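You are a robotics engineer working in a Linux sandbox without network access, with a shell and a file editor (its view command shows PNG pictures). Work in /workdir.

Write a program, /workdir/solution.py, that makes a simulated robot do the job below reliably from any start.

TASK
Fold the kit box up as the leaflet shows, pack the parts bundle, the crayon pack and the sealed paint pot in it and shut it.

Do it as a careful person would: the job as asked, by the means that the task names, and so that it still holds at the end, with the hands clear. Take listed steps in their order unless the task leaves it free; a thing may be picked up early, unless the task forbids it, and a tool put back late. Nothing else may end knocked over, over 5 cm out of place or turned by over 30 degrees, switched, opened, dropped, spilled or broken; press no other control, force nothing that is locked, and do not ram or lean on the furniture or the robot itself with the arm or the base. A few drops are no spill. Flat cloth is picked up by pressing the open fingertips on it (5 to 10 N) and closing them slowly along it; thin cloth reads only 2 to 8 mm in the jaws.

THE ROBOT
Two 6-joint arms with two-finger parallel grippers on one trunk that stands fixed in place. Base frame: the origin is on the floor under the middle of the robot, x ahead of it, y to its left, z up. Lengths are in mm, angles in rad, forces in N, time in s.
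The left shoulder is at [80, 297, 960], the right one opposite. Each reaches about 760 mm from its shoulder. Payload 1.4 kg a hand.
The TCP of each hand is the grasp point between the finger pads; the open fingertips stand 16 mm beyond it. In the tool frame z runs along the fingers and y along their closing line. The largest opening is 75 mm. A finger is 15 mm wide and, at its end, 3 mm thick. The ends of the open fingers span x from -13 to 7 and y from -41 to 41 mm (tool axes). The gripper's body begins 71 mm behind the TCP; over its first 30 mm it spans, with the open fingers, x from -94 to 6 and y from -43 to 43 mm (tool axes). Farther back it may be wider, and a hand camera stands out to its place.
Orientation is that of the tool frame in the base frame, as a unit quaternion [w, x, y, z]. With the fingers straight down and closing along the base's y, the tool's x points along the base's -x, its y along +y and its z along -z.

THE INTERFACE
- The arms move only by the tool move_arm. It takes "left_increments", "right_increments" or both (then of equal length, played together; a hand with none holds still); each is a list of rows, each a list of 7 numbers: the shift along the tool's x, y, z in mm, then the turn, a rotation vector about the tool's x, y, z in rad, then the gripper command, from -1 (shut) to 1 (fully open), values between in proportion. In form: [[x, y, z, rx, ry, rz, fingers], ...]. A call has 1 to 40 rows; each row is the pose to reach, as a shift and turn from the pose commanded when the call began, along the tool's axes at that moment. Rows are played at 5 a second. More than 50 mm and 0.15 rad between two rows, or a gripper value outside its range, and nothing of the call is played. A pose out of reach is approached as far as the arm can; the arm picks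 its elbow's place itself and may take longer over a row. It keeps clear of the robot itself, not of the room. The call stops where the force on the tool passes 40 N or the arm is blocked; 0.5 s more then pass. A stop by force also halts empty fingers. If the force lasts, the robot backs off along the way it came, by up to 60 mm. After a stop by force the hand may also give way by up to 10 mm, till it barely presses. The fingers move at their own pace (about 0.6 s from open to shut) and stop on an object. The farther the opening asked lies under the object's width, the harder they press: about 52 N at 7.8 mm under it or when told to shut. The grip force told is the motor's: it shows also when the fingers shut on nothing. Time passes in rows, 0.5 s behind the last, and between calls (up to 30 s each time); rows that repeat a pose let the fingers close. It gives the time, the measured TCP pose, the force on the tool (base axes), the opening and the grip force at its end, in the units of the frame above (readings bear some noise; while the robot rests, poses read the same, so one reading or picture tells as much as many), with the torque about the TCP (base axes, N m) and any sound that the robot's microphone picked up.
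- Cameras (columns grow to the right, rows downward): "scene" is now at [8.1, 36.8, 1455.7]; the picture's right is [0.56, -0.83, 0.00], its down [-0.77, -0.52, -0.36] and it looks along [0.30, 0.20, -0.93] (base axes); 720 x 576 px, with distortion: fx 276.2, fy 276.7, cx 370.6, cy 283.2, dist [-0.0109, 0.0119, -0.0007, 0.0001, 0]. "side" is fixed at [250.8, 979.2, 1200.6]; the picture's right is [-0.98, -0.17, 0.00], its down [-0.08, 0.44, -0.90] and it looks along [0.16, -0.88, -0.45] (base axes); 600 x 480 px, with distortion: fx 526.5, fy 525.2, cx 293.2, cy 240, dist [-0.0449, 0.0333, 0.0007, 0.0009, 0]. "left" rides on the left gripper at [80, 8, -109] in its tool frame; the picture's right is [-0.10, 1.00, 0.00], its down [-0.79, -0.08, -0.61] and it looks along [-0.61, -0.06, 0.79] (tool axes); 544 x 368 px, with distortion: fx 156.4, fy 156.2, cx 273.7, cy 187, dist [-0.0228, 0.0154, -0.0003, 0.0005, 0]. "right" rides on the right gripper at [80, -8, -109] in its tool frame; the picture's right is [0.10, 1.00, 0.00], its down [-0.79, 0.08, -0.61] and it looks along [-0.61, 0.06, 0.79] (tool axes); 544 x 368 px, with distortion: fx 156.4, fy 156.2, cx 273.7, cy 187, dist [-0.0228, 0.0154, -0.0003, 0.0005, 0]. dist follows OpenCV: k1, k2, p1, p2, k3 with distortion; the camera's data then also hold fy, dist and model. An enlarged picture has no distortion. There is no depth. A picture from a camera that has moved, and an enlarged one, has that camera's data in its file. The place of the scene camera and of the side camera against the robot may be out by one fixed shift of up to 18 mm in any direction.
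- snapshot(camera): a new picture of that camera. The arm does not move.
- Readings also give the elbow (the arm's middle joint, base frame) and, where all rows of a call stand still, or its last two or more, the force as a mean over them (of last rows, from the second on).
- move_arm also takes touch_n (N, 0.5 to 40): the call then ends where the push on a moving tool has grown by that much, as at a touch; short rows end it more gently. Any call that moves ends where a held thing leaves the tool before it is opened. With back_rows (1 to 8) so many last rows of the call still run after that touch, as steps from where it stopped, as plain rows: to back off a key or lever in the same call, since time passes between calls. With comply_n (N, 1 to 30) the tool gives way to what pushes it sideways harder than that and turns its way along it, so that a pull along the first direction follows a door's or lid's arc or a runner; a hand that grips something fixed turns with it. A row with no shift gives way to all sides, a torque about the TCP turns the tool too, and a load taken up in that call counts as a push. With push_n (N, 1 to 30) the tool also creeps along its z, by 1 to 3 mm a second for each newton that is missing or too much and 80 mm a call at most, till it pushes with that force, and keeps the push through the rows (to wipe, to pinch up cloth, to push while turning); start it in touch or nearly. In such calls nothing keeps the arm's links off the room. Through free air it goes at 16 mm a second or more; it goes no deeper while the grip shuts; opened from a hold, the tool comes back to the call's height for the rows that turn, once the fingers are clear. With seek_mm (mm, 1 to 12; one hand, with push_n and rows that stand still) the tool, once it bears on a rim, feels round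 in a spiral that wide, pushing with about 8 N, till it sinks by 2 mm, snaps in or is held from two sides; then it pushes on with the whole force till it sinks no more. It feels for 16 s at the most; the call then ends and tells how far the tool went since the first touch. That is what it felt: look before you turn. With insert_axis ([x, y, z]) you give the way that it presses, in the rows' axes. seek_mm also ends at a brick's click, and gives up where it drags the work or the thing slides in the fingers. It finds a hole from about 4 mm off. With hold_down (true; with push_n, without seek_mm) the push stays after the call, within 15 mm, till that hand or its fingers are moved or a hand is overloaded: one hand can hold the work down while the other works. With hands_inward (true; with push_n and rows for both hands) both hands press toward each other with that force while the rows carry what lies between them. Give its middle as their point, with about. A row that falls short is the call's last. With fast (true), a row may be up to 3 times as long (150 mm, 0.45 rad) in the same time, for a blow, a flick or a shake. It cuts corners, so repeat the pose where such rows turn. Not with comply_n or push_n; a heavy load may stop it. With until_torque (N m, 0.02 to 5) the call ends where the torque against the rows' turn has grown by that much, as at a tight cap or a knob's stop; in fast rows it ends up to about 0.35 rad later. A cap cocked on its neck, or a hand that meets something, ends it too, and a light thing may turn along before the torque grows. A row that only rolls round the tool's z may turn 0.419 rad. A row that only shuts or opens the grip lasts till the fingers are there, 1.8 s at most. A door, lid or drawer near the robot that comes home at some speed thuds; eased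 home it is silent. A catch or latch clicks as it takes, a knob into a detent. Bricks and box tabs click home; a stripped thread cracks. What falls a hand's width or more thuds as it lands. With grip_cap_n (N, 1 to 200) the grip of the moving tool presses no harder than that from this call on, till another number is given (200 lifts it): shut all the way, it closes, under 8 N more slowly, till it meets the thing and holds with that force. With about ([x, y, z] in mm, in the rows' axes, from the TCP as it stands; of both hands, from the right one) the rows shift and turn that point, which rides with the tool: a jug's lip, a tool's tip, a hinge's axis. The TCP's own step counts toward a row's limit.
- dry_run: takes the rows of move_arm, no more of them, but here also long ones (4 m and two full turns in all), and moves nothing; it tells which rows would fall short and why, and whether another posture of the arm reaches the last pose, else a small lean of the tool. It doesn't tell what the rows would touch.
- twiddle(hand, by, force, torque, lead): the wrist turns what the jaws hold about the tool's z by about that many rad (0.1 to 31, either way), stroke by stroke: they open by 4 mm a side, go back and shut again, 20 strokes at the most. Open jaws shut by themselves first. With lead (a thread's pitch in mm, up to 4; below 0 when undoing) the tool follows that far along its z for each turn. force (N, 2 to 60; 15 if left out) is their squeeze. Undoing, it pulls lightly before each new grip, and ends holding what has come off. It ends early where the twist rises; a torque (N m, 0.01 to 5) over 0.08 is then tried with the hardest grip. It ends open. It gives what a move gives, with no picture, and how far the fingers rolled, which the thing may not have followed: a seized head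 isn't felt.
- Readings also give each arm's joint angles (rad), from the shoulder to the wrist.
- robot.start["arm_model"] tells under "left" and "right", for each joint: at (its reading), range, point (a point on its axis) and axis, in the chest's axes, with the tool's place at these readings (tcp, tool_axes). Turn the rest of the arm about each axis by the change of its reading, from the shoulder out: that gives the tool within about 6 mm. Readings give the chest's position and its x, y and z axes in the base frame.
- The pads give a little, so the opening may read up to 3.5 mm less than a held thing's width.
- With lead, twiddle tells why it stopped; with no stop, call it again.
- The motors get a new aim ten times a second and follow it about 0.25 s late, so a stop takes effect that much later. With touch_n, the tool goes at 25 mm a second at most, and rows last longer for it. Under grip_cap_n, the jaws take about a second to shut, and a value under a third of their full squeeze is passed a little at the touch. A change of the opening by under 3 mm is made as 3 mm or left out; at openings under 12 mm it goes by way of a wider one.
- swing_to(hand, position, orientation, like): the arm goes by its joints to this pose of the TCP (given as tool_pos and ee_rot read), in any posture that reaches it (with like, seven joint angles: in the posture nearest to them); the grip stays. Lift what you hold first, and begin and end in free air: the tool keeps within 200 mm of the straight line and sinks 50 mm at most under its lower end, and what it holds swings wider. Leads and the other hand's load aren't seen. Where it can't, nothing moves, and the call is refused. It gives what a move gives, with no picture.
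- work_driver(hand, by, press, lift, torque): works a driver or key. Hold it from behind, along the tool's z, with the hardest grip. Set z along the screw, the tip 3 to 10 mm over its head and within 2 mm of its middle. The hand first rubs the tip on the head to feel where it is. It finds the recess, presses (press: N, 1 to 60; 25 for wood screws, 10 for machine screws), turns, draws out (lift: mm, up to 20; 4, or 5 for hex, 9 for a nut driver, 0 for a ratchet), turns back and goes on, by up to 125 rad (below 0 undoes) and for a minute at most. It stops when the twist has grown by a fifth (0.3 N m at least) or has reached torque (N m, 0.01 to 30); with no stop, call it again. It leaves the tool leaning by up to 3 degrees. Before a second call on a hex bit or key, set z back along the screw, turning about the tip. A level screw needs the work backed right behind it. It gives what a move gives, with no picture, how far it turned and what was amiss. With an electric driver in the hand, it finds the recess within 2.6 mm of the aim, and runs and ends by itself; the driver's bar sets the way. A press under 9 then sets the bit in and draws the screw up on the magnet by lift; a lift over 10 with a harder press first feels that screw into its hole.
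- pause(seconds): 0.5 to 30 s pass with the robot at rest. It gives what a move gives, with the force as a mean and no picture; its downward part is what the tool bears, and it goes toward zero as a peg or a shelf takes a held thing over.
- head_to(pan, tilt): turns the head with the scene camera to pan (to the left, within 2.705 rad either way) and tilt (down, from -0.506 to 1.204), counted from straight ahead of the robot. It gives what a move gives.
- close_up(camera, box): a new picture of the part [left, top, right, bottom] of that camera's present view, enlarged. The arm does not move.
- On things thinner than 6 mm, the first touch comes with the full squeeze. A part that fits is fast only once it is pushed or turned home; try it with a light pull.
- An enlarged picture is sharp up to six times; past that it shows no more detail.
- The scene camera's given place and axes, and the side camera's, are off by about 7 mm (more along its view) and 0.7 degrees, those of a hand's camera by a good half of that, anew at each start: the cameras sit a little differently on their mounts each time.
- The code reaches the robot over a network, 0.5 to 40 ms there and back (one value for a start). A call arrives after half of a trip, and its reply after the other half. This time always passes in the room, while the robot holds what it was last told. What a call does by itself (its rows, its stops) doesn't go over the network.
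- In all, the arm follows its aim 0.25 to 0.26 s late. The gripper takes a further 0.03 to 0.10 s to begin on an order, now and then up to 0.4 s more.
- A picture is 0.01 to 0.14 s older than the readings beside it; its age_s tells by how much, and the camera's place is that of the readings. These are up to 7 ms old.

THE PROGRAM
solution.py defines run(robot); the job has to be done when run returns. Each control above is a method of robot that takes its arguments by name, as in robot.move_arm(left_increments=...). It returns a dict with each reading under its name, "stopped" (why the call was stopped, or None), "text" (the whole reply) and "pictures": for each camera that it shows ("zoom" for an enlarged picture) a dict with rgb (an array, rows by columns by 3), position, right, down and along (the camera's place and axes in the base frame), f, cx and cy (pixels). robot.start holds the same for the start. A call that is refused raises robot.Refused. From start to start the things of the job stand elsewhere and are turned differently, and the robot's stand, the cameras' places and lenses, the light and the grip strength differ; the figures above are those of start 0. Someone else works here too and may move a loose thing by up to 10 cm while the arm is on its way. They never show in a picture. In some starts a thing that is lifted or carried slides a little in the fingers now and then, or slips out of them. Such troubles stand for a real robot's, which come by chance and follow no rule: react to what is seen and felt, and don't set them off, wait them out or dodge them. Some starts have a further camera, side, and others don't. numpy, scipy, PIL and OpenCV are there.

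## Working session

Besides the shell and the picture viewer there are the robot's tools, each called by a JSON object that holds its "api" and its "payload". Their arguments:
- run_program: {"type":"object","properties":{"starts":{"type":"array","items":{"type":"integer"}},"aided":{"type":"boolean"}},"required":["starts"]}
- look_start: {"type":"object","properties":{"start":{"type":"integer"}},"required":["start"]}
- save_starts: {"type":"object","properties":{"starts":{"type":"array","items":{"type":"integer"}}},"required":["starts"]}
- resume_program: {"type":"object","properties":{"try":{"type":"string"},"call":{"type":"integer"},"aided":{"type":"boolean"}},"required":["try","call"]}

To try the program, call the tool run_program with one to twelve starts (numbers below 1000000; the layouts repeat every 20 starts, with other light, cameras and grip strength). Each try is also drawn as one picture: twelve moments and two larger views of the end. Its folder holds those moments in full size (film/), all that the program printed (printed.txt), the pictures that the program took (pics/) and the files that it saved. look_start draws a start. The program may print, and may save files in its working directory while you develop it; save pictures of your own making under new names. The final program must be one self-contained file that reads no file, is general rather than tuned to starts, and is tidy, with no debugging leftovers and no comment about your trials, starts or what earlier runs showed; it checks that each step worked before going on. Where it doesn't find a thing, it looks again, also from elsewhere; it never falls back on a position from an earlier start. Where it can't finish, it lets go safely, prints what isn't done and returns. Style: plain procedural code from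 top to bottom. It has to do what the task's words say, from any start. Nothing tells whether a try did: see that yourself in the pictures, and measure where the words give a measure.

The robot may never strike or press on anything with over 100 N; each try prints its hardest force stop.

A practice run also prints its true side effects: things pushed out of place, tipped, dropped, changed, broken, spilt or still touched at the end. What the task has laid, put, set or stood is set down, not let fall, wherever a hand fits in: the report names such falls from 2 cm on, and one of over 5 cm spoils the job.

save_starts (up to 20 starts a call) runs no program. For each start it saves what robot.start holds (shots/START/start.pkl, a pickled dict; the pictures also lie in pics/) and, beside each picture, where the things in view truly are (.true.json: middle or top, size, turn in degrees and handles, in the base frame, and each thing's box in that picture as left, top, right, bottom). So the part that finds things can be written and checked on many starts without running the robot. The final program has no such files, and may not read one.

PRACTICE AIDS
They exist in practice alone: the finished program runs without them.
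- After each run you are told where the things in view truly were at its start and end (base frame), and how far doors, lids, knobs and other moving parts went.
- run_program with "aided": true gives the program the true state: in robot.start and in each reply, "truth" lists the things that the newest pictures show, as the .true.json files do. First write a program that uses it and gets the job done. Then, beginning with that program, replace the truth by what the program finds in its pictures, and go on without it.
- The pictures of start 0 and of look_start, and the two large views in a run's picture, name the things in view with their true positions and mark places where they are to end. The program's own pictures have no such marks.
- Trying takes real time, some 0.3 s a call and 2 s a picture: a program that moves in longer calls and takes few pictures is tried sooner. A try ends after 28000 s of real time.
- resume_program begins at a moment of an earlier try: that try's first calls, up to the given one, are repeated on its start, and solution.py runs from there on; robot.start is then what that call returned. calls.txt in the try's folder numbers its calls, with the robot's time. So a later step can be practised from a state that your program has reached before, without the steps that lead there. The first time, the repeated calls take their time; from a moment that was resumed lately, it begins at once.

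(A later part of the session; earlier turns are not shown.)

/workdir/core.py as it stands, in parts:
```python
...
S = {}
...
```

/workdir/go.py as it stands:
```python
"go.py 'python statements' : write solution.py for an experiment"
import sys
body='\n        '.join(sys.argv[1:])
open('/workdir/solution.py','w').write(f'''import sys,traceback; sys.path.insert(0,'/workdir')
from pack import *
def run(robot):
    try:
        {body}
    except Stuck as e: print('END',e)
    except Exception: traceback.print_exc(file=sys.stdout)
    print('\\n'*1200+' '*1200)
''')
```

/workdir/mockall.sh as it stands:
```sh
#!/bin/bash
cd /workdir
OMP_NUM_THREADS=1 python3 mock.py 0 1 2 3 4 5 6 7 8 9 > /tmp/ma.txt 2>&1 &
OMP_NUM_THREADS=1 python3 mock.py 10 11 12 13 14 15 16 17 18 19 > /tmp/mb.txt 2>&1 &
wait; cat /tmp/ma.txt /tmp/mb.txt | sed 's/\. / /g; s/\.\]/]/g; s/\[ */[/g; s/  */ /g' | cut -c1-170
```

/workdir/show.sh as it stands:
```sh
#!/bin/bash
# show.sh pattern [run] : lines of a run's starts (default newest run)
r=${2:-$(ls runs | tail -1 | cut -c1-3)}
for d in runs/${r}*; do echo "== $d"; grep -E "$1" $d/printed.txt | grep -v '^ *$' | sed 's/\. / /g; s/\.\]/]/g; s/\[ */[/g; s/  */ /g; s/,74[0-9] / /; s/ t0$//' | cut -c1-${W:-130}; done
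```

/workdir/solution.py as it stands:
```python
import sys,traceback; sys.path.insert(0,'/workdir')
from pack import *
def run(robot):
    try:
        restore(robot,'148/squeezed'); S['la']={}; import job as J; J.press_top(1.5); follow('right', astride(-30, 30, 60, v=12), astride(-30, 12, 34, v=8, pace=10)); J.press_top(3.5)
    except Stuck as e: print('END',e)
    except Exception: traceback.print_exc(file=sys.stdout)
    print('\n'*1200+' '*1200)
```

```bash
cd /workdir && cat mock.py | head -70; nproc
```

```text
"offline stand-in: perfect tracking; runs the whole folding on each layout to test reach and the planner"
import core, see, dev, job, pack as packmod, json
from pack import *
TP=np.load('truepose.npy'); GEO=pickle.load(open('geo.pkl','rb'))
CR=job.crease; PUT=packmod.put_in; import os; V=os.environ.get("V")
def fake_reply():
    r=dict(S.get('reply') or {},text='',stopped=None,clock=S.get('rows',0)/5)
    for h in HANDS:
        r[h+'_joint angles']=np.insert(S['goal'][h]-S['offset'][h],2,0); r[h+'_width']=max(S['opening'][h],2.3 if h=='left' else 8.4); r[h+'_wrist_force']=np.zeros(3)
    S['reply']=r
def fsend(aims,**o):
    S['rows']=S.get('rows',0)+max(len(bridged(h,r)) for h,r in aims.items())+2.5
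    for h,rows in aims.items():
        if rows: S['aim'][h],S['opening'][h]=rows[-1]
    fake_reply()
def flook(hand,*free,guesses=()): return S['angle'].get(free[0],0) if free else None
def install():
    for m in (core,see,dev,job,packmod):
        m.send=fsend; m.look=flook
        for n in ('anchor','settle','say','pic','keep'): setattr(m,n,lambda *a,**k:None)
def setup(k):
    install(); job.crease=lambda *a:(CR(*a),True)[1]; S.clear(); x,y,a=TP[k][:3]
    if abs(a)<3.2: a=np.degrees(a)
    q={h:np.array([PARKED[h],*DRAWN_IN]) for h in HANDS}; z=lambda:{h:np.zeros(6) for h in HANDS}
    S.update(robot=type('R',(),dict(Refused=KeyError,n=0))(),aim=dict(q),goal=dict(q),load=z(),lead=z(),offset=z(),eye={},angle={},clicks=1,firmness=1,holds=False,once=True,
             opening={h:75. for h in HANDS},box=(rot(Z*np.radians(a)),np.array([x,y,740.]))); fake_reply()
    raw=pickle.load(open(f'shots/{k}/start.pkl','rb'))['pictures']['scene']; S['head error']=(np.eye(3),np.zeros(3))
    R,t,_,n=find_box(in_scene_frame(raw),{}); RB,tB=S['box']; R=RB@rot(Z*rotvec(R)[2]); t=tB+RB@(t*[1,1,0]); R=RB@R.T
    S['head error']=(R,tB-R@t); return raw
def things(k):
    d={}
    for c in ('scene','side','left','right'):
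        try: d.update({t['name']:t for t in json.load(open(f'shots/{k}/pics/000_{c}.true.json'))['things']})
        except FileNotFoundError: pass
    return d
def fake_maps(k,raw):
    "the start pictures have the arms in them: count the hidden cells as table"
    old=see.colours
    def col(*a,**kw):
        m=old(*a,**kw); hidden=~np.any(list(m.values()),0); m['table']=m['table']|cv2.morphologyEx(np.uint8(hidden),cv2.MORPH_OPEN,np.ones((5,5))).astype(bool)
        m['white'][:int(cells(np.array([330,0]))[0]),int(cells(np.array([0,330]))[1]):]=False
        b=np.zeros(hidden.shape,np.uint8); cv2.fillPoly(b,[cells(GEO[k]['board'])[:,::-1].round().astype(np.int32)],1); m['board']=m['board']|(b>0); return m
    see.colours=col; map_table(raw); see.colours=old
if __name__=='__main__':
    for k in map(int,sys.argv[1:]):
        fake_maps(k,setup(k)); print('==',k,place().round())
        log=[]; job.print=lambda *a:log.append(a)
        oc=job.carry
        def c(h,t): print('  ',*log[-1][1:],'for',[f.name for f in __import__('traceback').extract_stack() if f.name.startswith(('fold','raise','crease','shut','pack'))][-1]); oc(h,t)
        job.carry=c
        job.print=lambda *a:(log.append(a),a[0]=="  place" and V and print(*a))
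        th=things(k); G={n:np.array([*th[n.replace('paint','sealed paint')]['centre'][:2],th[n.replace('paint','sealed paint')]['yaw']],float) for n in GOODS}
        def inbox(n): return np.array([*to_box(np.array([*G[n][:2],740]),np.eye(3))[0][:2],G[n][2]-place()[2]])
        def setg(n,x): G[n]=np.array([*to_base(np.array([*x[:2],0]),np.eye(3))[0][:2],x[2]+place()[2]])
        packmod.find_goods=lambda:([park(h) for h in HANDS],{n:inbox(n) for n in G})[1]; packmod.aim_at=lambda h,n,x:x; packmod.print=lambda *a:log.append(a)
        def fput(n,x,packed):
            packmod.width=lambda h:GOODS[n][0][1]-2; i=len(log); PUT(n,x,packed); plan=log[i][-1]
            if plan: setg(n,[*log[i][-2],0]); print('    ',n[:5],plan[0][0],plan[2],end='')
            else:
                d=where('right')-on_top(n,x)['p']; setg(n,x+d*[1,1,0]); print('     drag',n[:5],int(np.hypot(*d[:2])),end='')
        packmod.put_in=fput
        try: fold_tray(); fold_back(); fold_lid(); pack(); shut(); print('   ok %.0f s'%S['reply']['clock'])
        except Stuck as e: print('   STUCK',e,log[-2:])
        job.carry=oc
2
```

```bash
cd /workdir && python3 - <<'E'
s=open('mock.py').read()
s=s.replace("('anchor','settle','say','pic','keep')","('anchor','settle','say','pic','keep','tell')")
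s=s.replace("2.3 if h=='left' else 8.4","2.3 if h=='left' or S['angle'].get('wall top',0)==0 else 8.4")
open('mock.py','w').write(s)
E
time ./mockall.sh | grep -v "inner\|^$" | cut -c1-150 | grep -E "==|STUCK|ok |Error|for fold_front|for crease_front|!" | head -70
```

```text
== 0 [360 256 23]
 drag crayo 64 crayo r 34 parts l 34 paint r 55 ok 646 s
== 1 [347 184 37]
 paint r 16 crayo r 22 parts r 31 ok 618 s
== 2 [422 123 72]
 paint r 16 drag crayo 95 crayo r 28 drag parts 164 parts r 31 ok 656 s
== 3 [323 158 63]
 parts r 28 crayo r 22 paint r 19 ok 618 s
== 4 [431 137 54]
 drag parts 54 parts r 31 drag crayo 124 crayo r 28 drag paint 64 paint r 49 ok 687 s
== 5 [300 151 25]
 parts r 28 crayo r 37 paint r 31 ok 626 s
== 6 [407 192 53]
 parts r 31 crayo l 28 paint r 46 ok 618 s
== 7 [380 55 29]
 paint r 16 crayo r 34 drag parts 95 parts r 25 ok 629 s
== 8 [393 165 44]
 crayo r 28 parts r 31 paint r 28 ok 611 s
== 9 [341 171 47]
 paint r 22 crayo r 28 drag parts 45 parts r 28 ok 623 s
== 10 [404 273 20]
 paint r 25 crayo l 28 parts l 37 ok 619 s
== 11 [336 211 39]
 paint r 16 drag crayo 45 crayo r 28 drag parts 125 parts r 28 ok 666 s
== 12 [363 231 13]
 parts l 31 drag crayo 105 crayo r 28 paint r 55 ok 642 s
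== 13 [333 202 69]
 paint r 34 crayo r 34 drag parts 35 parts r 34 ok 641 s
== 14 [377 249 68]
 parts l 25 drag crayo 114 crayo r 28 paint r 55 ok 647 s
== 15 [390 110 19]
 drag parts 34 parts r 31 drag crayo 64 crayo r 34 drag paint 35 paint r 49 ok 680 s
== 16 [311 93 24]
 paint r 22 crayo r 28 parts r 37 ok 602 s
== 17 [368 93 31]
 paint r 16 crayo r 31 drag parts 65 parts r 31 ok 624 s
== 18 [376 122 35]
 paint r 16 drag crayo 34 crayo r 28 drag parts 104 parts r 31 ok 658 s
== 19 [366 97 21]
 paint r 25 crayo r 31 drag parts 35 parts r 31 ok 634 s
real	1m3.391s
user	1m56.821s
sys	0m2.482s
```

```bash
cd /workdir && python3 go.py "import pack as P; P.run(robot)" && cp job.py job_v4.py && cp core.py core_v4.py
```

```text
(no output)
```

{"api": "run_program", "payload": {"starts": [100,101,102,103,104,105], "aided": true}}

```text
start 100: the program ran to its end; ended at 408 s after 232 calls; force stops 0; side effects: none; picture: runs/150_start100/film.png
truly, at the start (base frame, mm): kit box middle [360.0, 256.0, 741.0], turned 23.0 degrees; parts bundle middle [610.0, 120.0, 755.0], turned 31.0 degrees; kit box inside top [359.0, 257.0, 743.0], turned 23.0 degrees; crayon pack middle [652.0, 51.0, 755.0], turned 31.0 degrees; sealed paint pot middle [693.0, -17.0, 759.0], turned 31.0 degrees; kit box left side middle [256.0, 212.0, 741.0], turned to 0.0 degrees (shut 90.0, open 0.0); kit box front wall middle [398.0, 163.0, 741.0], turned to -0.0 degrees (shut 90.0, open 0.0); kit box left front ear middle [295.0, 119.0, 741.0], turned to 0.0 degrees (shut 90.0, open 0.0); kit box wall top middle [407.0, 143.0, 741.0], turned to 0.0 degrees (shut 90.0, open 0.0); kit box back wall middle [321.0, 348.0, 741.0], turned to -0.0 degrees (shut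 90.0, open 0.0); kit box left back ear middle [218.0, 304.0, 741.0], turned to 0.0 degrees (shut 90.0, open 0.0); kit box inner wall middle [415.0, 123.0, 741.0], turned to 0.0 degrees (shut 90.0, open 0.0); kit box right side middle [464.0, 299.0, 741.0], turned to 0.0 degrees (shut 90.0, open 0.0); kit box right front ear middle [502.0, 206.0, 741.0], turned to 0.0 degrees (shut 90.0, open 0.0); kit box right back ear middle [425.0, 391.0, 741.0], turned to 0.0 degrees (shut 90.0, open 0.0); kit box lid middle [284.0, 436.0, 741.0], turned to 0.0 degrees (shut 90.0, open 0.0)
truly, at the end (base frame, mm): kit box middle [377.0, 199.0, 741.0], turned 51.0 degrees; parts bundle middle [611.0, 119.0, 755.0], turned 31.0 degrees; kit box inside top [376.0, 200.0, 743.0], turned 51.0 degrees; crayon pack middle [652.0, 51.0, 755.0], turned 31.0 degrees; sealed paint pot middle [693.0, -18.0, 759.0], turned 31.0 degrees; kit box lid flap middle [155.0, 380.0, 742.0], turned to 1.1 degrees (shut 90.0, open 0.0); kit box right lid wing middle [289.0, 404.0, 742.0], turned to 1.0 degrees (shut 90.0, open 0.0); kit box lid middle [226.0, 322.0, 742.0], turned to -0.1 degrees (shut 90.0, open 0.0); kit box left lid wing middle [158.0, 244.0, 742.0], turned to 0.1 degrees (shut 90.0, open 0.0); kit box right back ear middle [364.0, 339.0, 760.0], turned to -16.1 degrees (shut 90.0, open 0.0); kit box back wall middle [299.0, 262.0, 742.0], turned to 0.1 degrees (shut 90.0, open 0.0)
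truly, parts that move: kit box left side turns from 90 (shut) to 0 (open) degrees: 0 at the start, 0 to 145.1 on the way, 76.6 at the end; kit box front wall turns from 90 (shut) to 0 (open) degrees: -0 at the start, -0.5 to 80.2 on the way, 13.7 at the end; kit box left front ear turns from 90 (shut) to 0 (open) degrees: 0 at the start, -20.8 to 135 on the way, 78.3 at the end; kit box wall top turns from 90 (shut) to 0 (open) degrees: 0 at the start, 0 to 114.3 on the way, 65.7 at the end; kit box back wall turns from 90 (shut) to 0 (open) degrees: -0 at the start, -0.5 to 14.3 on the way, 0.1 at the end; kit box left back ear turns from 90 (shut) to 0 (open) degrees: 0 at the start, -21.3 to 0.1 on the way, -7.8 at the end; kit box inner wall turns from 90 (shut) to 0 (open) degrees: 0 at the start, 0 to 12.6 on the way, 1.5 at the end; kit box right side turns from 90 (shut) to 0 (open) degrees: 0 at the start, 0 to 152.5 on the way, 87.7 at the end
=-16 box 377,199 51
Not done: folding the box, packing the goods, shutting the box (out of reach).

start 101: the program ran to its end; ended at 556 s after 301 calls; force stops 0; side effects: none; picture: runs/150_start101/film.png
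truly, at the start (base frame, mm): kit box middle [347.0, 184.0, 741.0], turned 37.0 degrees; parts bundle middle [618.0, -119.0, 755.0], turned -119.0 degrees; kit box inside top [346.0, 186.0, 743.0], turned 37.0 degrees; crayon pack middle [549.0, -79.0, 755.0], turned -119.0 degrees; sealed paint pot middle [479.0, -40.0, 759.0], turned -119.0 degrees; kit box left side middle [257.0, 117.0, 741.0], turned to 0.0 degrees (shut 90.0, open 0.0); kit box back wall middle [287.0, 265.0, 741.0], turned to -0.0 degrees (shut 90.0, open 0.0); kit box left back ear middle [198.0, 197.0, 741.0], turned to 0.0 degrees (shut 90.0, open 0.0); kit box front wall middle [407.0, 104.0, 741.0], turned to -0.0 degrees (shut 90.0, open 0.0); kit box left front ear middle [318.0, 36.0, 741.0], turned to 0.0 degrees (shut 90.0, open 0.0); kit box wall top middle [421.0, 86.0, 741.0], turned to 0.0 degrees (shut 90.0, open 0.0); kit box right side middle [438.0, 252.0, 741.0], turned to 0.0 degrees (shut 90.0, open 0.0); kit box inner wall middle [433.0, 69.0, 741.0], turned to 0.0 degrees (shut 90.0, open 0.0); kit box right back ear middle [378.0, 331.0, 741.0], turned to 0.0 degrees (shut 90.0, open 0.0); kit box lid middle [231.0, 341.0, 741.0], turned to 0.0 degrees (shut 90.0, open 0.0); kit box left lid wing middle [146.0, 281.0, 741.0], turned to 0.0 degrees (shut 90.0, open 0.0)
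truly, at the end (base frame, mm): kit box middle [387.0, 248.0, 742.0], turned 50.0 degrees; parts bundle middle [619.0, -120.0, 755.0], turned -120.0 degrees; kit box inside top [386.0, 249.0, 743.0], turned 50.0 degrees; crayon pack middle [550.0, -80.0, 755.0], turned -120.0 degrees; sealed paint pot middle [481.0, -40.0, 759.0], turned -120.0 degrees; kit box lid flap middle [167.0, 431.0, 742.0], turned to 1.0 degrees (shut 90.0, open 0.0); kit box right lid wing middle [301.0, 454.0, 742.0], turned to 1.1 degrees (shut 90.0, open 0.0); kit box lid middle [237.0, 373.0, 741.0], turned to 0.0 degrees (shut 90.0, open 0.0); kit box left lid wing middle [169.0, 295.0, 742.0], turned to 0.2 degrees (shut 90.0, open 0.0); kit box right back ear middle [376.0, 389.0, 759.0], turned to -16.2 degrees (shut 90.0, open 0.0); kit box back wall middle [310.0, 312.0, 742.0], turned to -0.0 degrees (shut 90.0, open 0.0); kit box left back ear middle [248.0, 236.0, 759.0], turned to -7.2 degrees (shut 90.0, open 0.0)
truly, parts that move: kit box left side turns from 90 (shut) to 0 (open) degrees: 0 at the start, 0 to 144.8 on the way, 84 at the end; kit box back wall turns from 90 (shut) to 0 (open) degrees: -0 at the start, -0.3 to 14.3 on the way, -0 at the end; kit box left back ear turns from 90 (shut) to 0 (open) degrees: 0 at the start, -20.4 to 0.3 on the way, -7.2 at the end; kit box front wall turns from 90 (shut) to 0 (open) degrees: -0 at the start, -0.8 to 84.6 on the way, 13.7 at the end; kit box left front ear turns from 90 (shut) to 0 (open) degrees: 0 at the start, -20 to 142.2 on the way, 82.7 at the end; kit box wall top turns from 90 (shut) to 0 (open) degrees: 0 at the start, -0.1 to 113.6 on the way, 65.8 at the end; kit box right side turns from 90 (shut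) to 0 (open) degrees: 0 at the start, 0 to 152.4 on the way, 87.2 at the end; kit box inner wall turns from 90 (shut) to 0 (open) degrees: 0 at the start, -0.1 to 8.2 on the way, 1.5 at the end
Not done: folding the box, packing the goods, shutting the box (the front wall did not roll over).

start 102: the program ran to its end; ended at 359 s after 201 calls; force stops 0; side effects: none; picture: runs/150_start102/film.png
truly, at the start (base frame, mm): kit box middle [422.0, 123.0, 741.0], turned 72.0 degrees; parts bundle middle [719.0, -111.0, 755.0], turned -63.0 degrees; kit box inside top [420.0, 123.0, 743.0], turned 72.0 degrees; crayon pack middle [648.0, -147.0, 755.0], turned -63.0 degrees; sealed paint pot middle [577.0, -183.0, 759.0], turned -63.0 degrees; kit box back wall middle [326.0, 155.0, 741.0], turned to -0.0 degrees (shut 90.0, open 0.0); kit box lid middle [236.0, 185.0, 741.0], turned to 0.0 degrees (shut 90.0, open 0.0); kit box left back ear middle [292.0, 48.0, 741.0], turned to 0.0 degrees (shut 90.0, open 0.0); kit box left lid wing middle [201.0, 87.0, 741.0], turned to 0.0 degrees (shut 90.0, open 0.0); kit box right back ear middle [363.0, 261.0, 741.0], turned to 0.0 degrees (shut 90.0, open 0.0); kit box left side middle [386.0, 16.0, 741.0], turned to 0.0 degrees (shut 90.0, open 0.0); kit box right lid wing middle [266.0, 283.0, 741.0], turned to 0.0 degrees (shut 90.0, open 0.0); kit box lid flap middle [150.0, 213.0, 741.0], turned to 0.0 degrees (shut 90.0, open 0.0); kit box right side middle [457.0, 230.0, 741.0], turned to 0.0 degrees (shut 90.0, open 0.0); kit box left front ear middle [482.0, -16.0, 741.0], turned to 0.0 degrees (shut 90.0, open 0.0); kit box front wall middle [517.0, 91.0, 741.0], turned to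 -0.0 degrees (shut 90.0, open 0.0)
truly, at the end (base frame, mm): kit box middle [381.0, 163.0, 741.0], turned 54.0 degrees; parts bundle middle [719.0, -111.0, 755.0], turned -63.0 degrees; kit box inside top [380.0, 164.0, 743.0], turned 54.0 degrees; crayon pack middle [648.0, -147.0, 755.0], turned -63.0 degrees; sealed paint pot middle [577.0, -183.0, 759.0], turned -63.0 degrees; kit box lid flap middle [150.0, 331.0, 742.0], turned to 1.2 degrees (shut 90.0, open 0.0); kit box right lid wing middle [282.0, 363.0, 742.0], turned to 1.4 degrees (shut 90.0, open 0.0); kit box lid middle [223.0, 278.0, 742.0], turned to -0.1 degrees (shut 90.0, open 0.0); kit box right back ear middle [360.0, 302.0, 759.0], turned to -14.0 degrees (shut 90.0, open 0.0); kit box left lid wing middle [160.0, 196.0, 742.0], turned to 0.1 degrees (shut 90.0, open 0.0)
truly, parts that move: kit box back wall turns from 90 (shut) to 0 (open) degrees: -0 at the start, -0.4 to 14.6 on the way, 0.1 at the end; kit box lid turns from 90 (shut) to 0 (open) degrees: 0 at the start, -0.1 to 13.1 on the way, -0.1 at the end; kit box left back ear turns from 90 (shut) to 0 (open) degrees: 0 at the start, -27.5 to 0.4 on the way, -11 at the end; kit box left lid wing turns from 90 (shut) to 0 (open) degrees: 0 at the start, 0 to 0.2 on the way, 0.1 at the end; kit box right back ear turns from 90 (shut) to 0 (open) degrees: 0 at the start, -34.5 to 0.1 on the way, -14 at the end; kit box left side turns from 90 (shut) to 0 (open) degrees: 0 at the start, 0 to 147.4 on the way, 85.3 at the end; kit box right lid wing turns from 90 (shut) to 0 (open) degrees: 0 at the start, 0 to 1.6 on the way, 1.4 at the end; kit box lid flap turns from 90 (shut) to 0 (open) degrees: 0 at the start, 0 to 1.2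 on the way, 1.2 at the end
=-14 box 381,163 54
Not done: folding the box, packing the goods, shutting the box (out of reach).

start 103: the program ran to its end; ended at 529 s after 299 calls; force stops 0; side effects: none; picture: runs/150_start103/film.png
truly, at the start (base frame, mm): kit box middle [323.0, 158.0, 741.0], turned 63.0 degrees; parts bundle middle [497.0, -6.0, 755.0], turned 34.0 degrees; kit box inside top [322.0, 159.0, 743.0], turned 63.0 degrees; crayon pack middle [542.0, -72.0, 755.0], turned 34.0 degrees; sealed paint pot middle [587.0, -138.0, 759.0], turned 34.0 degrees; kit box right side middle [375.0, 258.0, 741.0], turned to 0.0 degrees (shut 90.0, open 0.0); kit box front wall middle [413.0, 112.0, 741.0], turned to -0.0 degrees (shut 90.0, open 0.0); kit box wall top middle [432.0, 102.0, 741.0], turned to 0.0 degrees (shut 90.0, open 0.0); kit box right front ear middle [465.0, 211.0, 741.0], turned to 0.0 degrees (shut 90.0, open 0.0); kit box back wall middle [234.0, 204.0, 741.0], turned to -0.0 degrees (shut 90.0, open 0.0); kit box inner wall middle [451.0, 92.0, 741.0], turned to 0.0 degrees (shut 90.0, open 0.0); kit box left side middle [272.0, 58.0, 741.0], turned to 0.0 degrees (shut 90.0, open 0.0); kit box right back ear middle [287.0, 303.0, 741.0], turned to 0.0 degrees (shut 90.0, open 0.0); kit box left front ear middle [362.0, 12.0, 741.0], turned to 0.0 degrees (shut 90.0, open 0.0); kit box left back ear middle [184.0, 104.0, 741.0], turned to 0.0 degrees (shut 90.0, open 0.0); kit box lid middle [150.0, 248.0, 741.0], turned to -0.0 degrees (shut 90.0, open 0.0)
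truly, at the end (base frame, mm): kit box middle [388.0, 178.0, 741.0], turned 42.0 degrees; parts bundle middle [497.0, -7.0, 755.0], turned 34.0 degrees; kit box inside top [387.0, 180.0, 743.0], turned 42.0 degrees; crayon pack middle [542.0, -73.0, 755.0], turned 34.0 degrees; sealed paint pot middle [587.0, -139.0, 759.0], turned 34.0 degrees; kit box lid flap middle [196.0, 390.0, 742.0], turned to 1.2 degrees (shut 90.0, open 0.0); kit box right lid wing middle [331.0, 394.0, 742.0], turned to 1.3 degrees (shut 90.0, open 0.0); kit box lid middle [257.0, 323.0, 741.0], turned to 0.0 degrees (shut 90.0, open 0.0); kit box left lid wing middle [179.0, 255.0, 742.0], turned to 0.3 degrees (shut 90.0, open 0.0); kit box right back ear middle [395.0, 318.0, 760.0], turned to -11.5 degrees (shut 90.0, open 0.0); kit box back wall middle [321.0, 252.0, 741.0], turned to 0.0 degrees (shut 90.0, open 0.0)
truly, parts that move: kit box right side turns from 90 (shut) to 0 (open) degrees: 0 at the start, 0 to 150.6 on the way, 86.8 at the end; kit box front wall turns from 90 (shut) to 0 (open) degrees: -0 at the start, -31.3 to 84 on the way, 1 at the end; kit box wall top turns from 90 (shut) to 0 (open) degrees: 0 at the start, 0 to 109.6 on the way, 60.9 at the end; kit box right front ear turns from 90 (shut) to 0 (open) degrees: 0 at the start, -37.7 to 149.1 on the way, 86.5 at the end; kit box back wall turns from 90 (shut) to 0 (open) degrees: -0 at the start, -1 to 15 on the way, 0 at the end; kit box inner wall turns from 90 (shut) to 0 (open) degrees: 0 at the start, 0 to 8.9 on the way, 1.5 at the end; kit box left side turns from 90 (shut) to 0 (open) degrees: 0 at the start, 0 to 145.8 on the way, 77.2 at the end; kit box right back ear turns from 90 (shut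) to 0 (open) degrees: 0 at the start, -38.3 to 0.3 on the way, -11.5 at the end
8 42
Not done: folding the box, packing the goods, shutting the box (the wall's top did not fold).

start 104: the program ran to its end; ended at 594 s after 325 calls; force stops 0; side effects: none; picture: runs/150_start104/film.png
truly, at the start (base frame, mm): kit box middle [431.0, 137.0, 741.0], turned 54.0 degrees; parts bundle middle [594.0, -34.0, 755.0], turned 146.0 degrees; kit box inside top [430.0, 138.0, 743.0], turned 54.0 degrees; crayon pack middle [639.0, 33.0, 755.0], turned 146.0 degrees; sealed paint pot middle [684.0, 99.0, 759.0], turned 146.0 degrees; kit box back wall middle [350.0, 196.0, 741.0], turned to -0.0 degrees (shut 90.0, open 0.0); kit box right back ear middle [418.0, 286.0, 741.0], turned to 0.0 degrees (shut 90.0, open 0.0); kit box lid middle [274.0, 253.0, 741.0], turned to 0.0 degrees (shut 90.0, open 0.0); kit box right lid wing middle [333.0, 337.0, 741.0], turned to 0.0 degrees (shut 90.0, open 0.0); kit box right side middle [498.0, 228.0, 741.0], turned to 0.0 degrees (shut 90.0, open 0.0); kit box left back ear middle [285.0, 105.0, 741.0], turned to 0.0 degrees (shut 90.0, open 0.0); kit box left lid wing middle [211.0, 171.0, 741.0], turned to 0.0 degrees (shut 90.0, open 0.0); kit box left side middle [365.0, 46.0, 741.0], turned to 0.0 degrees (shut 90.0, open 0.0); kit box lid flap middle [201.0, 306.0, 741.0], turned to 0.0 degrees (shut 90.0, open 0.0); kit box front wall middle [512.0, 78.0, 741.0], turned to -0.0 degrees (shut 90.0, open 0.0); kit box left front ear middle [446.0, -13.0, 741.0], turned to 0.0 degrees (shut 90.0, open 0.0)
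truly, at the end (base frame, mm): kit box middle [395.0, 223.0, 741.0], turned 39.0 degrees; parts bundle middle [595.0, -34.0, 755.0], turned 146.0 degrees; kit box inside top [394.0, 225.0, 743.0], turned 39.0 degrees; crayon pack middle [640.0, 32.0, 755.0], turned 146.0 degrees; sealed paint pot middle [684.0, 99.0, 759.0], turned 146.0 degrees; kit box lid flap middle [216.0, 446.0, 742.0], turned to 1.0 degrees (shut 90.0, open 0.0); kit box lid middle [273.0, 375.0, 741.0], turned to 0.0 degrees (shut 90.0, open 0.0); kit box left lid wing middle [191.0, 313.0, 742.0], turned to 0.5 degrees (shut 90.0, open 0.0); kit box right lid wing middle [352.0, 442.0, 742.0], turned to 1.2 degrees (shut 90.0, open 0.0); kit box back wall middle [333.0, 301.0, 741.0], turned to -0.0 degrees (shut 90.0, open 0.0); kit box left back ear middle [253.0, 236.0, 758.0], turned to -10.1 degrees (shut 90.0, open 0.0); kit box right back ear middle [414.0, 365.0, 758.0], turned to -15.0 degrees (shut 90.0, open 0.0)
truly, parts that move: kit box back wall turns from 90 (shut) to 0 (open) degrees: -0 at the start, -0.5 to 14.7 on the way, -0 at the end; kit box right back ear turns from 90 (shut) to 0 (open) degrees: 0 at the start, -38.1 to 0.1 on the way, -15 at the end; kit box lid turns from 90 (shut) to 0 (open) degrees: 0 at the start, -0.2 to 13.2 on the way, 0 at the end; kit box right lid wing turns from 90 (shut) to 0 (open) degrees: 0 at the start, 0 to 1.5 on the way, 1.2 at the end; kit box right side turns from 90 (shut) to 0 (open) degrees: 0 at the start, 0 to 150.5 on the way, 76.2 at the end; kit box left back ear turns from 90 (shut) to 0 (open) degrees: 0 at the start, -26.4 to 0.4 on the way, -10.1 at the end; kit box left lid wing turns from 90 (shut) to 0 (open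) degrees: 0 at the start, 0 to 0.6 on the way, 0.5 at the end; kit box left side turns from 90 (shut) to 0 (open) degrees: 0 at the start, 0 to 147 on the way, 74.1 at the end
Not done: folding the box, packing the goods, shutting the box (the front wall did not roll over).

start 105: the program ran to its end; ended at 298 s after 161 calls; force stops 0; side effects: none; picture: runs/150_start105/film.png
truly, at the start (base frame, mm): kit box middle [300.0, 151.0, 741.0], turned 25.0 degrees; parts bundle middle [443.0, -64.0, 755.0], turned 108.0 degrees; kit box inside top [299.0, 152.0, 743.0], turned 25.0 degrees; crayon pack middle [519.0, -39.0, 755.0], turned 108.0 degrees; sealed paint pot middle [595.0, -15.0, 759.0], turned 108.0 degrees; kit box right side middle [402.0, 199.0, 741.0], turned to 0.0 degrees (shut 90.0, open 0.0); kit box right back ear middle [359.0, 288.0, 741.0], turned to 0.0 degrees (shut 90.0, open 0.0); kit box back wall middle [257.0, 242.0, 741.0], turned to -0.0 degrees (shut 90.0, open 0.0); kit box right front ear middle [444.0, 107.0, 741.0], turned to 0.0 degrees (shut 90.0, open 0.0); kit box front wall middle [342.0, 60.0, 741.0], turned to -0.0 degrees (shut 90.0, open 0.0); kit box left front ear middle [241.0, 12.0, 741.0], turned to 0.0 degrees (shut 90.0, open 0.0); kit box inner wall middle [361.0, 21.0, 741.0], turned to 0.0 degrees (shut 90.0, open 0.0); kit box wall top middle [352.0, 40.0, 741.0], turned to 0.0 degrees (shut 90.0, open 0.0); kit box left side middle [198.0, 103.0, 741.0], turned to 0.0 degrees (shut 90.0, open 0.0); box leaflet middle [465.0, 420.0, 873.0], turned -41.0 degrees; kit box left back ear middle [156.0, 193.0, 741.0], turned to 0.0 degrees (shut 90.0, open 0.0)
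truly, at the end (base frame, mm): kit box middle [385.0, 196.0, 742.0], turned 49.0 degrees; parts bundle middle [443.0, -64.0, 755.0], turned 108.0 degrees; kit box inside top [384.0, 197.0, 743.0], turned 49.0 degrees; crayon pack middle [519.0, -39.0, 755.0], turned 108.0 degrees; sealed paint pot middle [595.0, -15.0, 759.0], turned 108.0 degrees; kit box left front ear middle [396.0, 84.0, 765.0], turned to 80.9 degrees (shut 90.0, open 0.0); kit box inner wall middle [484.0, 109.0, 767.0], turned to 53.3 degrees (shut 90.0, open 0.0); kit box wall top middle [476.0, 116.0, 750.0], turned to 1.2 degrees (shut 90.0, open 0.0); kit box front wall middle [460.0, 130.0, 745.0], turned to 11.9 degrees (shut 90.0, open 0.0); kit box right side middle [448.0, 267.0, 760.0], turned to 87.6 degrees (shut 90.0, open 0.0); kit box back wall middle [310.0, 262.0, 742.0], turned to -0.1 degrees (shut 90.0, open 0.0); kit box right front ear middle [491.0, 198.0, 761.0], turned to 90.8 degrees (shut 90.0, open 0.0); kit box left side middle [320.0, 122.0, 760.0], turned to 76.5 degrees (shut 90.0, open 0.0); kit box right back ear middle [377.0, 336.0, 760.0], turned to -14.8 degrees (shut 90.0, open 0.0); goods board middle [519.0, -39.0, 743.0], turned 108.0 degrees; kit box left back ear middle [244.0, 185.0, 759.0], turned to -8.5 degrees (shut 90.0, open 0.0)
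truly, parts that move: kit box right side turns from 90 (shut) to 0 (open) degrees: 0 at the start, 0 to 152.8 on the way, 87.6 at the end; kit box right back ear turns from 90 (shut) to 0 (open) degrees: 0 at the start, -46.7 to 0.2 on the way, -14.8 at the end; kit box back wall turns from 90 (shut) to 0 (open) degrees: -0 at the start, -0.3 to 14.7 on the way, -0.1 at the end; kit box right front ear turns from 90 (shut) to 0 (open) degrees: 0 at the start, -46.2 to 156.4 on the way, 90.8 at the end; kit box front wall turns from 90 (shut) to 0 (open) degrees: -0 at the start, -0.2 to 74.1 on the way, 11.9 at the end; kit box left front ear turns from 90 (shut) to 0 (open) degrees: 0 at the start, -22.1 to 139.5 on the way, 80.9 at the end; kit box inner wall turns from 90 (shut) to 0 (open) degrees: 0 at the start, 0 to 106.8 on the way, 53.3 at the end; kit box wall top turns from 90 (shut) to 0 (open) degrees: 0 at the start, 0 to 14.1 on the way, 1.2 at the end
ine 53, in _answer
Refused: it found no way there; nothing moved
```

```bash
cd /workdir && W=170 ./show.sh 'FAIL|Not done|Error|END|KEEP (sides|top|front|up|flap|pack|shut)|SOUND' | sed 's/KEEP //'
```

```text
== runs/150_start100
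FAIL fold_side right the right side did not come up
FAIL fold_side left the left side did not come up
sides call 127 t 241.6 LS=84 RS=84 LFE=-8 RFE=-17 LBE=-8 RBE=-20 box 374,198 52
top call 182 t 350.2 LS=77 RS=88 LFE=78 RFE=82 FW=14 WT=66 LBE=-8 RBE=-16 box 377,199 51
FAIL fold_front () out of reach
FAIL fold_front () out of reach
FAIL fold_front () out of reach
Not done: folding the box, packing the goods, shutting the box (out of reach).
== runs/150_start101
FAIL calibrate () the looks at the blank don't agree
sides call 136 t 253.4 LS=84 RS=85 LFE=-7 RFE=-18 LBE=-7 RBE=-20 box 393,205 49
top call 188 t 360.6 LS=82 RS=88 LFE=79 RFE=87 FW=24 WT=66 LBE=-7 RBE=-16 box 403,207 49
FAIL fold_front () the front wall did not roll over
FAIL fold_front () the front wall did not roll over
FAIL fold_front () the front wall did not roll over
Not done: folding the box, packing the goods, shutting the box (the front wall did not roll over).
== runs/150_start102
sides call 99 t 192.7 LS=85 RS=86 LFE=-11 RFE=-14 LBE=-11 RBE=-14 box 377,164 54
top call 151 t 300.1 LS=85 RS=86 LFE=82 RFE=88 FW=23 WT=66 LBE=-11 RBE=-14 box 381,163 54
FAIL fold_front () out of reach
FAIL fold_front () out of reach
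FAIL fold_front () out of reach
Not done: folding the box, packing the goods, shutting the box (out of reach).
== runs/150_start103
FAIL fold_side right the right side did not come up
FAIL fold_side right the right side did not come up
FAIL fold_side left the left side did not come up
sides call 173 t 316.1 LS=84 RS=84 LFE=-8 RFE=-15 LBE=-9 RBE=-16 box 378,193 47
FAIL crease_front () the wall's top did not fold
FAIL crease_front () the wall's top did not fold
FAIL crease_front () the wall's top did not fold
Not done: folding the box, packing the goods, shutting the box (the wall's top did not fold).
== runs/150_start104
FAIL fold_side right the right side did not come up
FAIL fold_side right the right side did not come up
sides call 140 t 262.4 LS=85 RS=84 LFE=-10 RFE=-14 LBE=-10 RBE=-16 box 386,164 53
top call 199 t 378.2 LS=75 RS=87 LFE=82 RFE=83 FW=18 WT=66 LBE=-10 RBE=-15 box 397,192 41
FAIL fold_front () the front wall did not roll over
FAIL fold_front () the front wall did not roll over
FAIL fold_front () the front wall did not roll over
Not done: folding the box, packing the goods, shutting the box (the front wall did not roll over).
== runs/150_start105
sides call 102 t 197.1 LS=84 RS=84 LFE=-8 RFE=-17 LBE=-8 RBE=-20 box 383,186 50
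FAIL crease_front () stopped in row 4 (right hand): the arm was blocked; the commanded pose is now the measured
FAIL crease_front () it found no way there; nothing moved
Not done: folding the box, packing the goods, shutting the box (it found no way there; nothing moved).
```

```bash
cd /workdir && for s in 100 101 102 104; do echo "== $s"; sed -n '/^KEEP top/,/^FAIL/p' runs/150_start$s/printed.txt | grep -v '^ *$' | sed 's/\. / /g; s/\.\]/]/g; s/\[ */[/g; s/  */ /g; s/,74[0-9] / /; s/ t0$//' | cut -c1-190 | grep -v "^tab w" ; done
```

```text
== 100
KEEP top call 182 t 350.2 LS=77 RS=88 LFE=78 RFE=82 FW=14 WT=66 LBE=-8 RBE=-16 box 377,199 51
 look190 l [53] [-1 4] -0.8 err [-1 -12] 
 ! None ["n: row 3 (row 3: the arm would meet the robot's body; short by 15.0 mm and 0.0 rad)"]
FAIL fold_front () out of reach
== 101
KEEP top call 188 t 360.6 LS=82 RS=88 LFE=79 RFE=87 FW=24 WT=66 LBE=-7 RBE=-16 box 403,207 49
 look196 l [15] [7 -2] 0.4 err [-6 4] 
pinch l [-95 52.1 11.4] lean [-7 22] F [-1 4 3] w2.3 box 403,209 50
upright l [-94.1 51.8 10.8] lean [1 22] F [-4 6 10] w2.3 LS=90 FW=12
before r [16.4 -140.3 9.2] lean [-40 -35] F [8 -2 -3] w61.6 box 404,209 50
wall up r [21.2 -97.1 29.5] lean [-42 -32] F [6 -6 -2] w61.6 LFE=87 FW=48 box 403,212 51
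guide [-10] [0 0 -1] r [21.7 -90.6 35.8] lean [-42 -33] F [2 -4 -1] w61.6 FW=56 WT=70
guide [-10] [0 0 -2] r [21.3 -87.8 35.7] lean [-42 -34] F [4 -5 -0] w61.6 FW=58
closed [19.3 -55 67.2] r [20.3 -80.5 38.8] lean [-41 -35] F [-9 1 6] w38.4 FW=60 WT=84
roll [19.6 -54.1 62.2] r [20.7 -83.5 38.6] lean [-41 -29] F [3 -4 0] w38.4 FW=53 WT=89
roll [19.9 -59.7 46.5] r [20 -90.5 29.2] lean [-41 -22] F [3 -5 3] w35.7 FW=36 WT=107
roll [16.4 -71.7 21.2] r [15.4 -102.5 9.3] lean [-41 -15] F [6 -5 4] w33.1 LFE=83 FW=1 WT=111 IW=3
roll [6.8 -79.2 2.6] r [5.2 -108.6 -5.2] lean [-39 -10] F [4 -6 6] w30.0 FW=13 WT=66 IW=2
roll [6.5 -81.1 0.6] r [5 -106.7 -4.5] lean [-38 -7] F [3 -5 7] w26.2 
off l [-93.1 77.1 64.5] lean [1 22] F [-2 -1 -5] w40.3 LS=84
KEEP rolled call 214 t 404.8 LS=84 RS=88 LFE=83 RFE=87 FW=14 WT=66 LBE=-7 RBE=-16 box 403,212 51
tab astride g5 w22.4 [9.6 -81.1 9.9] Fz8 [37.5, 67.4, 1.4] v-98.8 drop-62.41
tab squeezed g52 w2.3 [18.1 -82.9 12.3] Fz-1 [14.0, 75.4, 1.1] v-117.3 drop-50.86
FAIL fold_front () the front wall did not roll over
== 102
KEEP top call 151 t 300.1 LS=85 RS=86 LFE=82 RFE=88 FW=23 WT=66 LBE=-11 RBE=-14 box 381,163 54
 look159 l [30] [0 3] -0.4 err [-0 -11] 
 ! None ["n: row 3 (row 3: the arm would meet the robot's body; short by 10.0 mm and 0.0 rad)"]
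FAIL fold_front () out of reach
== 104
KEEP top call 199 t 378.2 LS=75 RS=87 LFE=82 RFE=83 FW=18 WT=66 LBE=-10 RBE=-15 box 397,192 41
 look207 l [54] [1 3] -0.9 err [-6 1] 
pinch l [-93.3 50.6 11.2] lean [-7 22] F [-2 2 2] w2.3 LS=81 box 398,193 41
upright l [-92.7 50.1 11.1] lean [1 22] F [-2 3 12] w2.3 LS=90 box 398,192 41
before r [15.8 -140 8 ] lean [-34 -38] F [-7 1 3] w61.6 
wall up r [21.5 -94 31.1] lean [-36 -36] F [4 -6 -2] w61.9 LFE=87 FW=54 box 398,196 43
guide [-5] [0 0 -1] r [21.6 -92.8 31.3] lean [-36 -36] F [2 -6 -2] w61.9 
guide [-5] [0 0 -1] r [21.6 -92.8 31.3] lean [-36 -36] F [4 -5 -2] w61.9 
closed [20.5 -60.7 62.6] r [21.1 -87.1 33.7] lean [-35 -37] F [-6 -3 4] w40.3 RFE=86 FW=66
 ! stopped in row 2 (right hand): the held thing left the tool; the commanded []
roll [24.3 -55.5 62.2] r [25.4 -84.4 39.6] lean [-36 -31] F [-1 -2 0] w36.5 RFE=84 FW=54 WT=85 box 398,198 43
roll [25.1 -57 51 ] r [25.6 -88.1 33.4] lean [-36 -24] F [2 -4 2] w36.5 FW=41 WT=100 box 397,198 43
roll [25.1 -68.9 29.8] r [24.5 -100 17.6] lean [-36 -17] F [-3 -4 5] w33.8 LFE=82 FW=12 WT=105
roll [14.3 -76.4 2.6] r [13 -106.3 -5.1] lean [-33 -11] F [-2 -5 12] w30.8 FW=15 WT=66 box 397,197 43
roll [13.5 -79.8 -0.3] r [12.5 -105.4 -5.3] lean [-33 -8] F [1 -5 10] w26.2 box 397,197 43
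off l [-91.1 72 73 ] lean [-1 23] F [0 -3 -3] w40.3 LS=85 box 397,197 43
KEEP rolled call 226 t 422.4 LS=85 RS=85 LFE=82 RFE=83 FW=15 WT=66 LBE=-10 RBE=-15 box 397,197 43
tab astride g6 w22.8 [12.3 -84.4 10 ] Fz6 [40.6, 66.8, 1.4] v-95.7 drop-63.34
tab squeezed g51 w2.7 [25.4 -72.6 28.9] Fz2 [82.9, 9.7, -3.9] v-86.6 drop-78.74
FAIL fold_front () the front wall did not roll over
```

```bash
cd /workdir && for s in 103 105 104; do echo "== $s"; sed -n '/^KEEP ears/,/^FAIL\|^KEEP top/p' runs/150_start$s/printed.txt | grep -v '^ *$' | sed 's/\. / /g; s/\.\]/]/g; s/\[ */[/g; s/  */ /g; s/,74[0-9] / /; s/ t0$//' | cut -c1-170 ; done
```

```text
== 103
KEEP ears call 197 t 367.1 LS=77 RS=78 LFE=83 RFE=87 LBE=-9 RBE=-16 box 379,194 48
 place [392 199 49] 0.17 -> [390 220 40] [27 97 25 154]
 look201 l [18] [-1 4] -0.1 err [11 -2] 
pinch l [97.7 53.9 10.7] lean [17 22] F [1 1 2] w2.0 RS=72 box 379,194 47
tipped l [98.6 71.6 43.9] lean [16 51] F [2 -1 1] w2.0 BW=15 LID=13 box 365,207,806 48 t32
beside r [-23.7 -126.9 108.4] lean [-40 -7] F [10 -1 -1] w0.0 box 365,207,805 47 t32
lower r [-18.1 -121.5 116.8] lean [-42 -8] F [6 -4 1] w0.0 RS=84 FW=7 WT=4 IW=3 BW=12 LID=11 box 366,211,807 41 t27
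lower r [-15.3 -122.2 107.7] lean [-43 -7] F [-3 -4 2] w0.0 RS=87 FW=16 WT=9 IW=8 RBE=-14 BW=9 LID=9 box 370,208,798 40 t22
lower r [-14 -107 92.1] lean [-43 -6] F [2 -3 2] w0.0 RS=82 FW=50 BW=6 LID=4 RW=2 box 375,199,774 43 t13
lower r [-15.7 -89.6 68 ] lean [-42 -5] F [1 -2 2] w0.0 RS=78 LFE=86 FW=79 BW=2 LID=1 box 380,193,755 44 t6
upright l [97 48.1 10.9] lean [-1 23] F [6 -1 7] w2.2 RS=92 RFE=89 FW=81 WT=5 IW=5 box 382,193 45 t2
KEEP raised call 213 t 393.2 LS=77 RS=92 LFE=87 RFE=89 FW=81 WT=5 IW=5 LBE=-9 RBE=-14 box 382,193 45
around r [-13.5 -84.9 32.9] lean [-40 1] F [0 -2 1] w20.4 FW=77 BW=0 box 380,193 45
pinched r [-12.5 -87.9 32.4] lean [-41 1] F [3 0 1] w2.8 FW=84 IW=1 box 381,193 46
laid r [-11.7 -100.5 25.4] lean [-41 16] F [-12 2 24] w8.1 LFE=83 FW=62 WT=48 IW=3 box 383,192 47
FAIL crease_front () the wall's top did not fold
== 105
KEEP ears call 126 t 247.1 LS=76 RS=78 LFE=81 RFE=91 LBE=-8 RBE=-20 box 384,186 50
 place [383 196 51] 0.13 -> [380 200 52] [9 78 9 84]
 look130 l [54] [-1 4] 0.8 err [7 12] 
pinch l [102.1 47.6 15.3] lean [16 23] F [1 0 4] w2.3 RS=73 box 387,189 49
tipped l [100.5 67 49.1] lean [16 52] F [2 -2 2] w2.3 BW=15 LID=13 box 372,200,803 49 t31
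beside r [-25.4 -126.7 109.5] lean [-40 -8] F [12 -4 -0] w0.0 box 371,200,803 49 t31
lower r [-17.7 -118.7 121.6] lean [-42 -8] F [10 -5 0] w0.0 RS=84 FW=6 WT=3 IW=2 RBE=-18 BW=12 LID=11 box 373,204,806 44 t26
lower r [-15.6 -120.4 110.3] lean [-43 -7] F [-1 -3 3] w0.0 RS=88 FW=14 WT=8 IW=7 RBE=-13 BW=10 LID=8 box 376,202,797 42 t22
lower r [-15.1 -114.4 90.3] lean [-43 -5] F [4 -4 0] w0.0 RS=84 FW=38 WT=10 IW=8 RBE=-12 BW=6 RW=2 box 381,197,773 45 t13
lower r [-16.9 -91.3 68 ] lean [-42 -5] F [0 -2 2] w0.0 RS=77 LFE=83 FW=70 RBE=-15 BW=1 box 385,193 47 t4
upright l [100.1 46.2 16 ] lean [-2 24] F [5 -0 10] w2.3 RS=92 FW=74 WT=6 IW=6 box 387,193 48
KEEP raised call 142 t 272.3 LS=76 RS=92 LFE=85 RFE=91 FW=74 WT=6 IW=6 LBE=-8 RBE=-15 LID=8 box 387,193 48
around r [-7.4 -92.8 45.2] lean [-42 3] F [-5 -2 6] w20.5 FW=66 box 387,193 48
pinched r [-6.5 -96.1 47 ] lean [-42 2] F [-6 -1 4] w2.7 LFE=81 FW=63 WT=14 IW=14 box 388,192 48
laid r [-13 -107.1 4.7] lean [-41 16] F [-4 1 16] w2.7 FW=-0 WT=4 IW=107 box 388,190 48
 ! stopped in row 4 (right hand): the arm was blocked; the commanded pose is n []
FAIL crease_front () stopped in row 4 (right hand): the arm was blocked; the commanded pose is now the measured
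== 104
KEEP ears call 171 t 323.6 LS=75 RS=78 LFE=82 RFE=83 LBE=-10 RBE=-16 box 394,195 42
 place [393 191 40] 0.28 -> [393 191 40] [28 106 52 105]
 look175 l [22] [-3 -0] 0.1 err [-6 -2] 
pinch l [96.7 54.2 9.3] lean [17 22] F [-0 2 3] w2.3 RS=73
tipped l [96 71.5 45.1] lean [16 51] F [-3 -2 3] w2.3 BW=15 LID=13 box 379,210,806 42 t32
beside r [-24.8 -127.4 110.9] lean [-34 -8] F [7 -0 1] w0.0 box 379,210,805 42 t31
lower r [-20.3 -117.3 112.5] lean [-35 -9] F [-2 -2 1] w0.0 RS=81 FW=6 WT=3 IW=2 BW=12 LID=10 box 386,212,804 37 t26
lower r [-16.7 -118.4 105.1] lean [-36 -8] F [-0 -4 2] w0.0 RS=88 FW=13 WT=8 IW=6 BW=9 LID=8 box 386,210,798 35 t22
lower r [-14.5 -110.7 90 ] lean [-37 -6] F [4 -5 2] w0.0 RS=84 FW=38 WT=10 IW=8 BW=6 LID=4 box 390,205,777 37 t14
lower r [-17 -89.6 65.9] lean [-36 -5] F [-3 -2 1] w0.0 RS=79 FW=72 BW=2 LID=1 box 396,196,754 39 t5
upright l [97.6 50.3 8.7] lean [-1 23] F [6 1 5] w2.3 RS=92 LFE=85 RFE=89 FW=76 WT=6 IW=5 box 398,195 41 t1
KEEP raised call 187 t 348.7 LS=75 RS=92 LFE=85 RFE=89 FW=76 WT=6 IW=5 LBE=-10 RBE=-15 box 398,195 41
around r [-10.3 -86.4 33.4] lean [-35 1] F [-0 -2 2] w20.5 LFE=83 FW=70 box 396,196 41
pinched r [-10.1 -87.3 33.5] lean [-35 0] F [2 1 2] w3.4 FW=73 WT=13 box 397,196 41
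laid r [-16.1 -109.2 -1.7] lean [-34 17] F [2 0 11] w2.7 FW=-0 WT=103 IW=7 box 397,192 41
pinned r [-16.6 -103.9 -3.2] lean [-34 20] F [-4 -2 11] w9.5 WT=96
leaned r [-16.4 -103.5 -3.7] lean [-34 37] F [-7 -3 13] w9.1 WT=114 IW=12
held r [-16.1 -103.5 -3.4] lean [-34 37] F [-2 -1 11] w9.1 
off r [-44.4 -95.8 73 ] lean [-34 10] F [10 1 -2] w29.6 FW=18 WT=66 IW=2
off l [93.4 81.3 63.5] lean [-1 22] F [-1 -1 -4] w40.3 RS=87 RFE=83
KEEP top call 199 t 378.2 LS=75 RS=87 LFE=82 RFE=83 FW=18 WT=66 LBE=-10 RBE=-15 box 397,192 41
```

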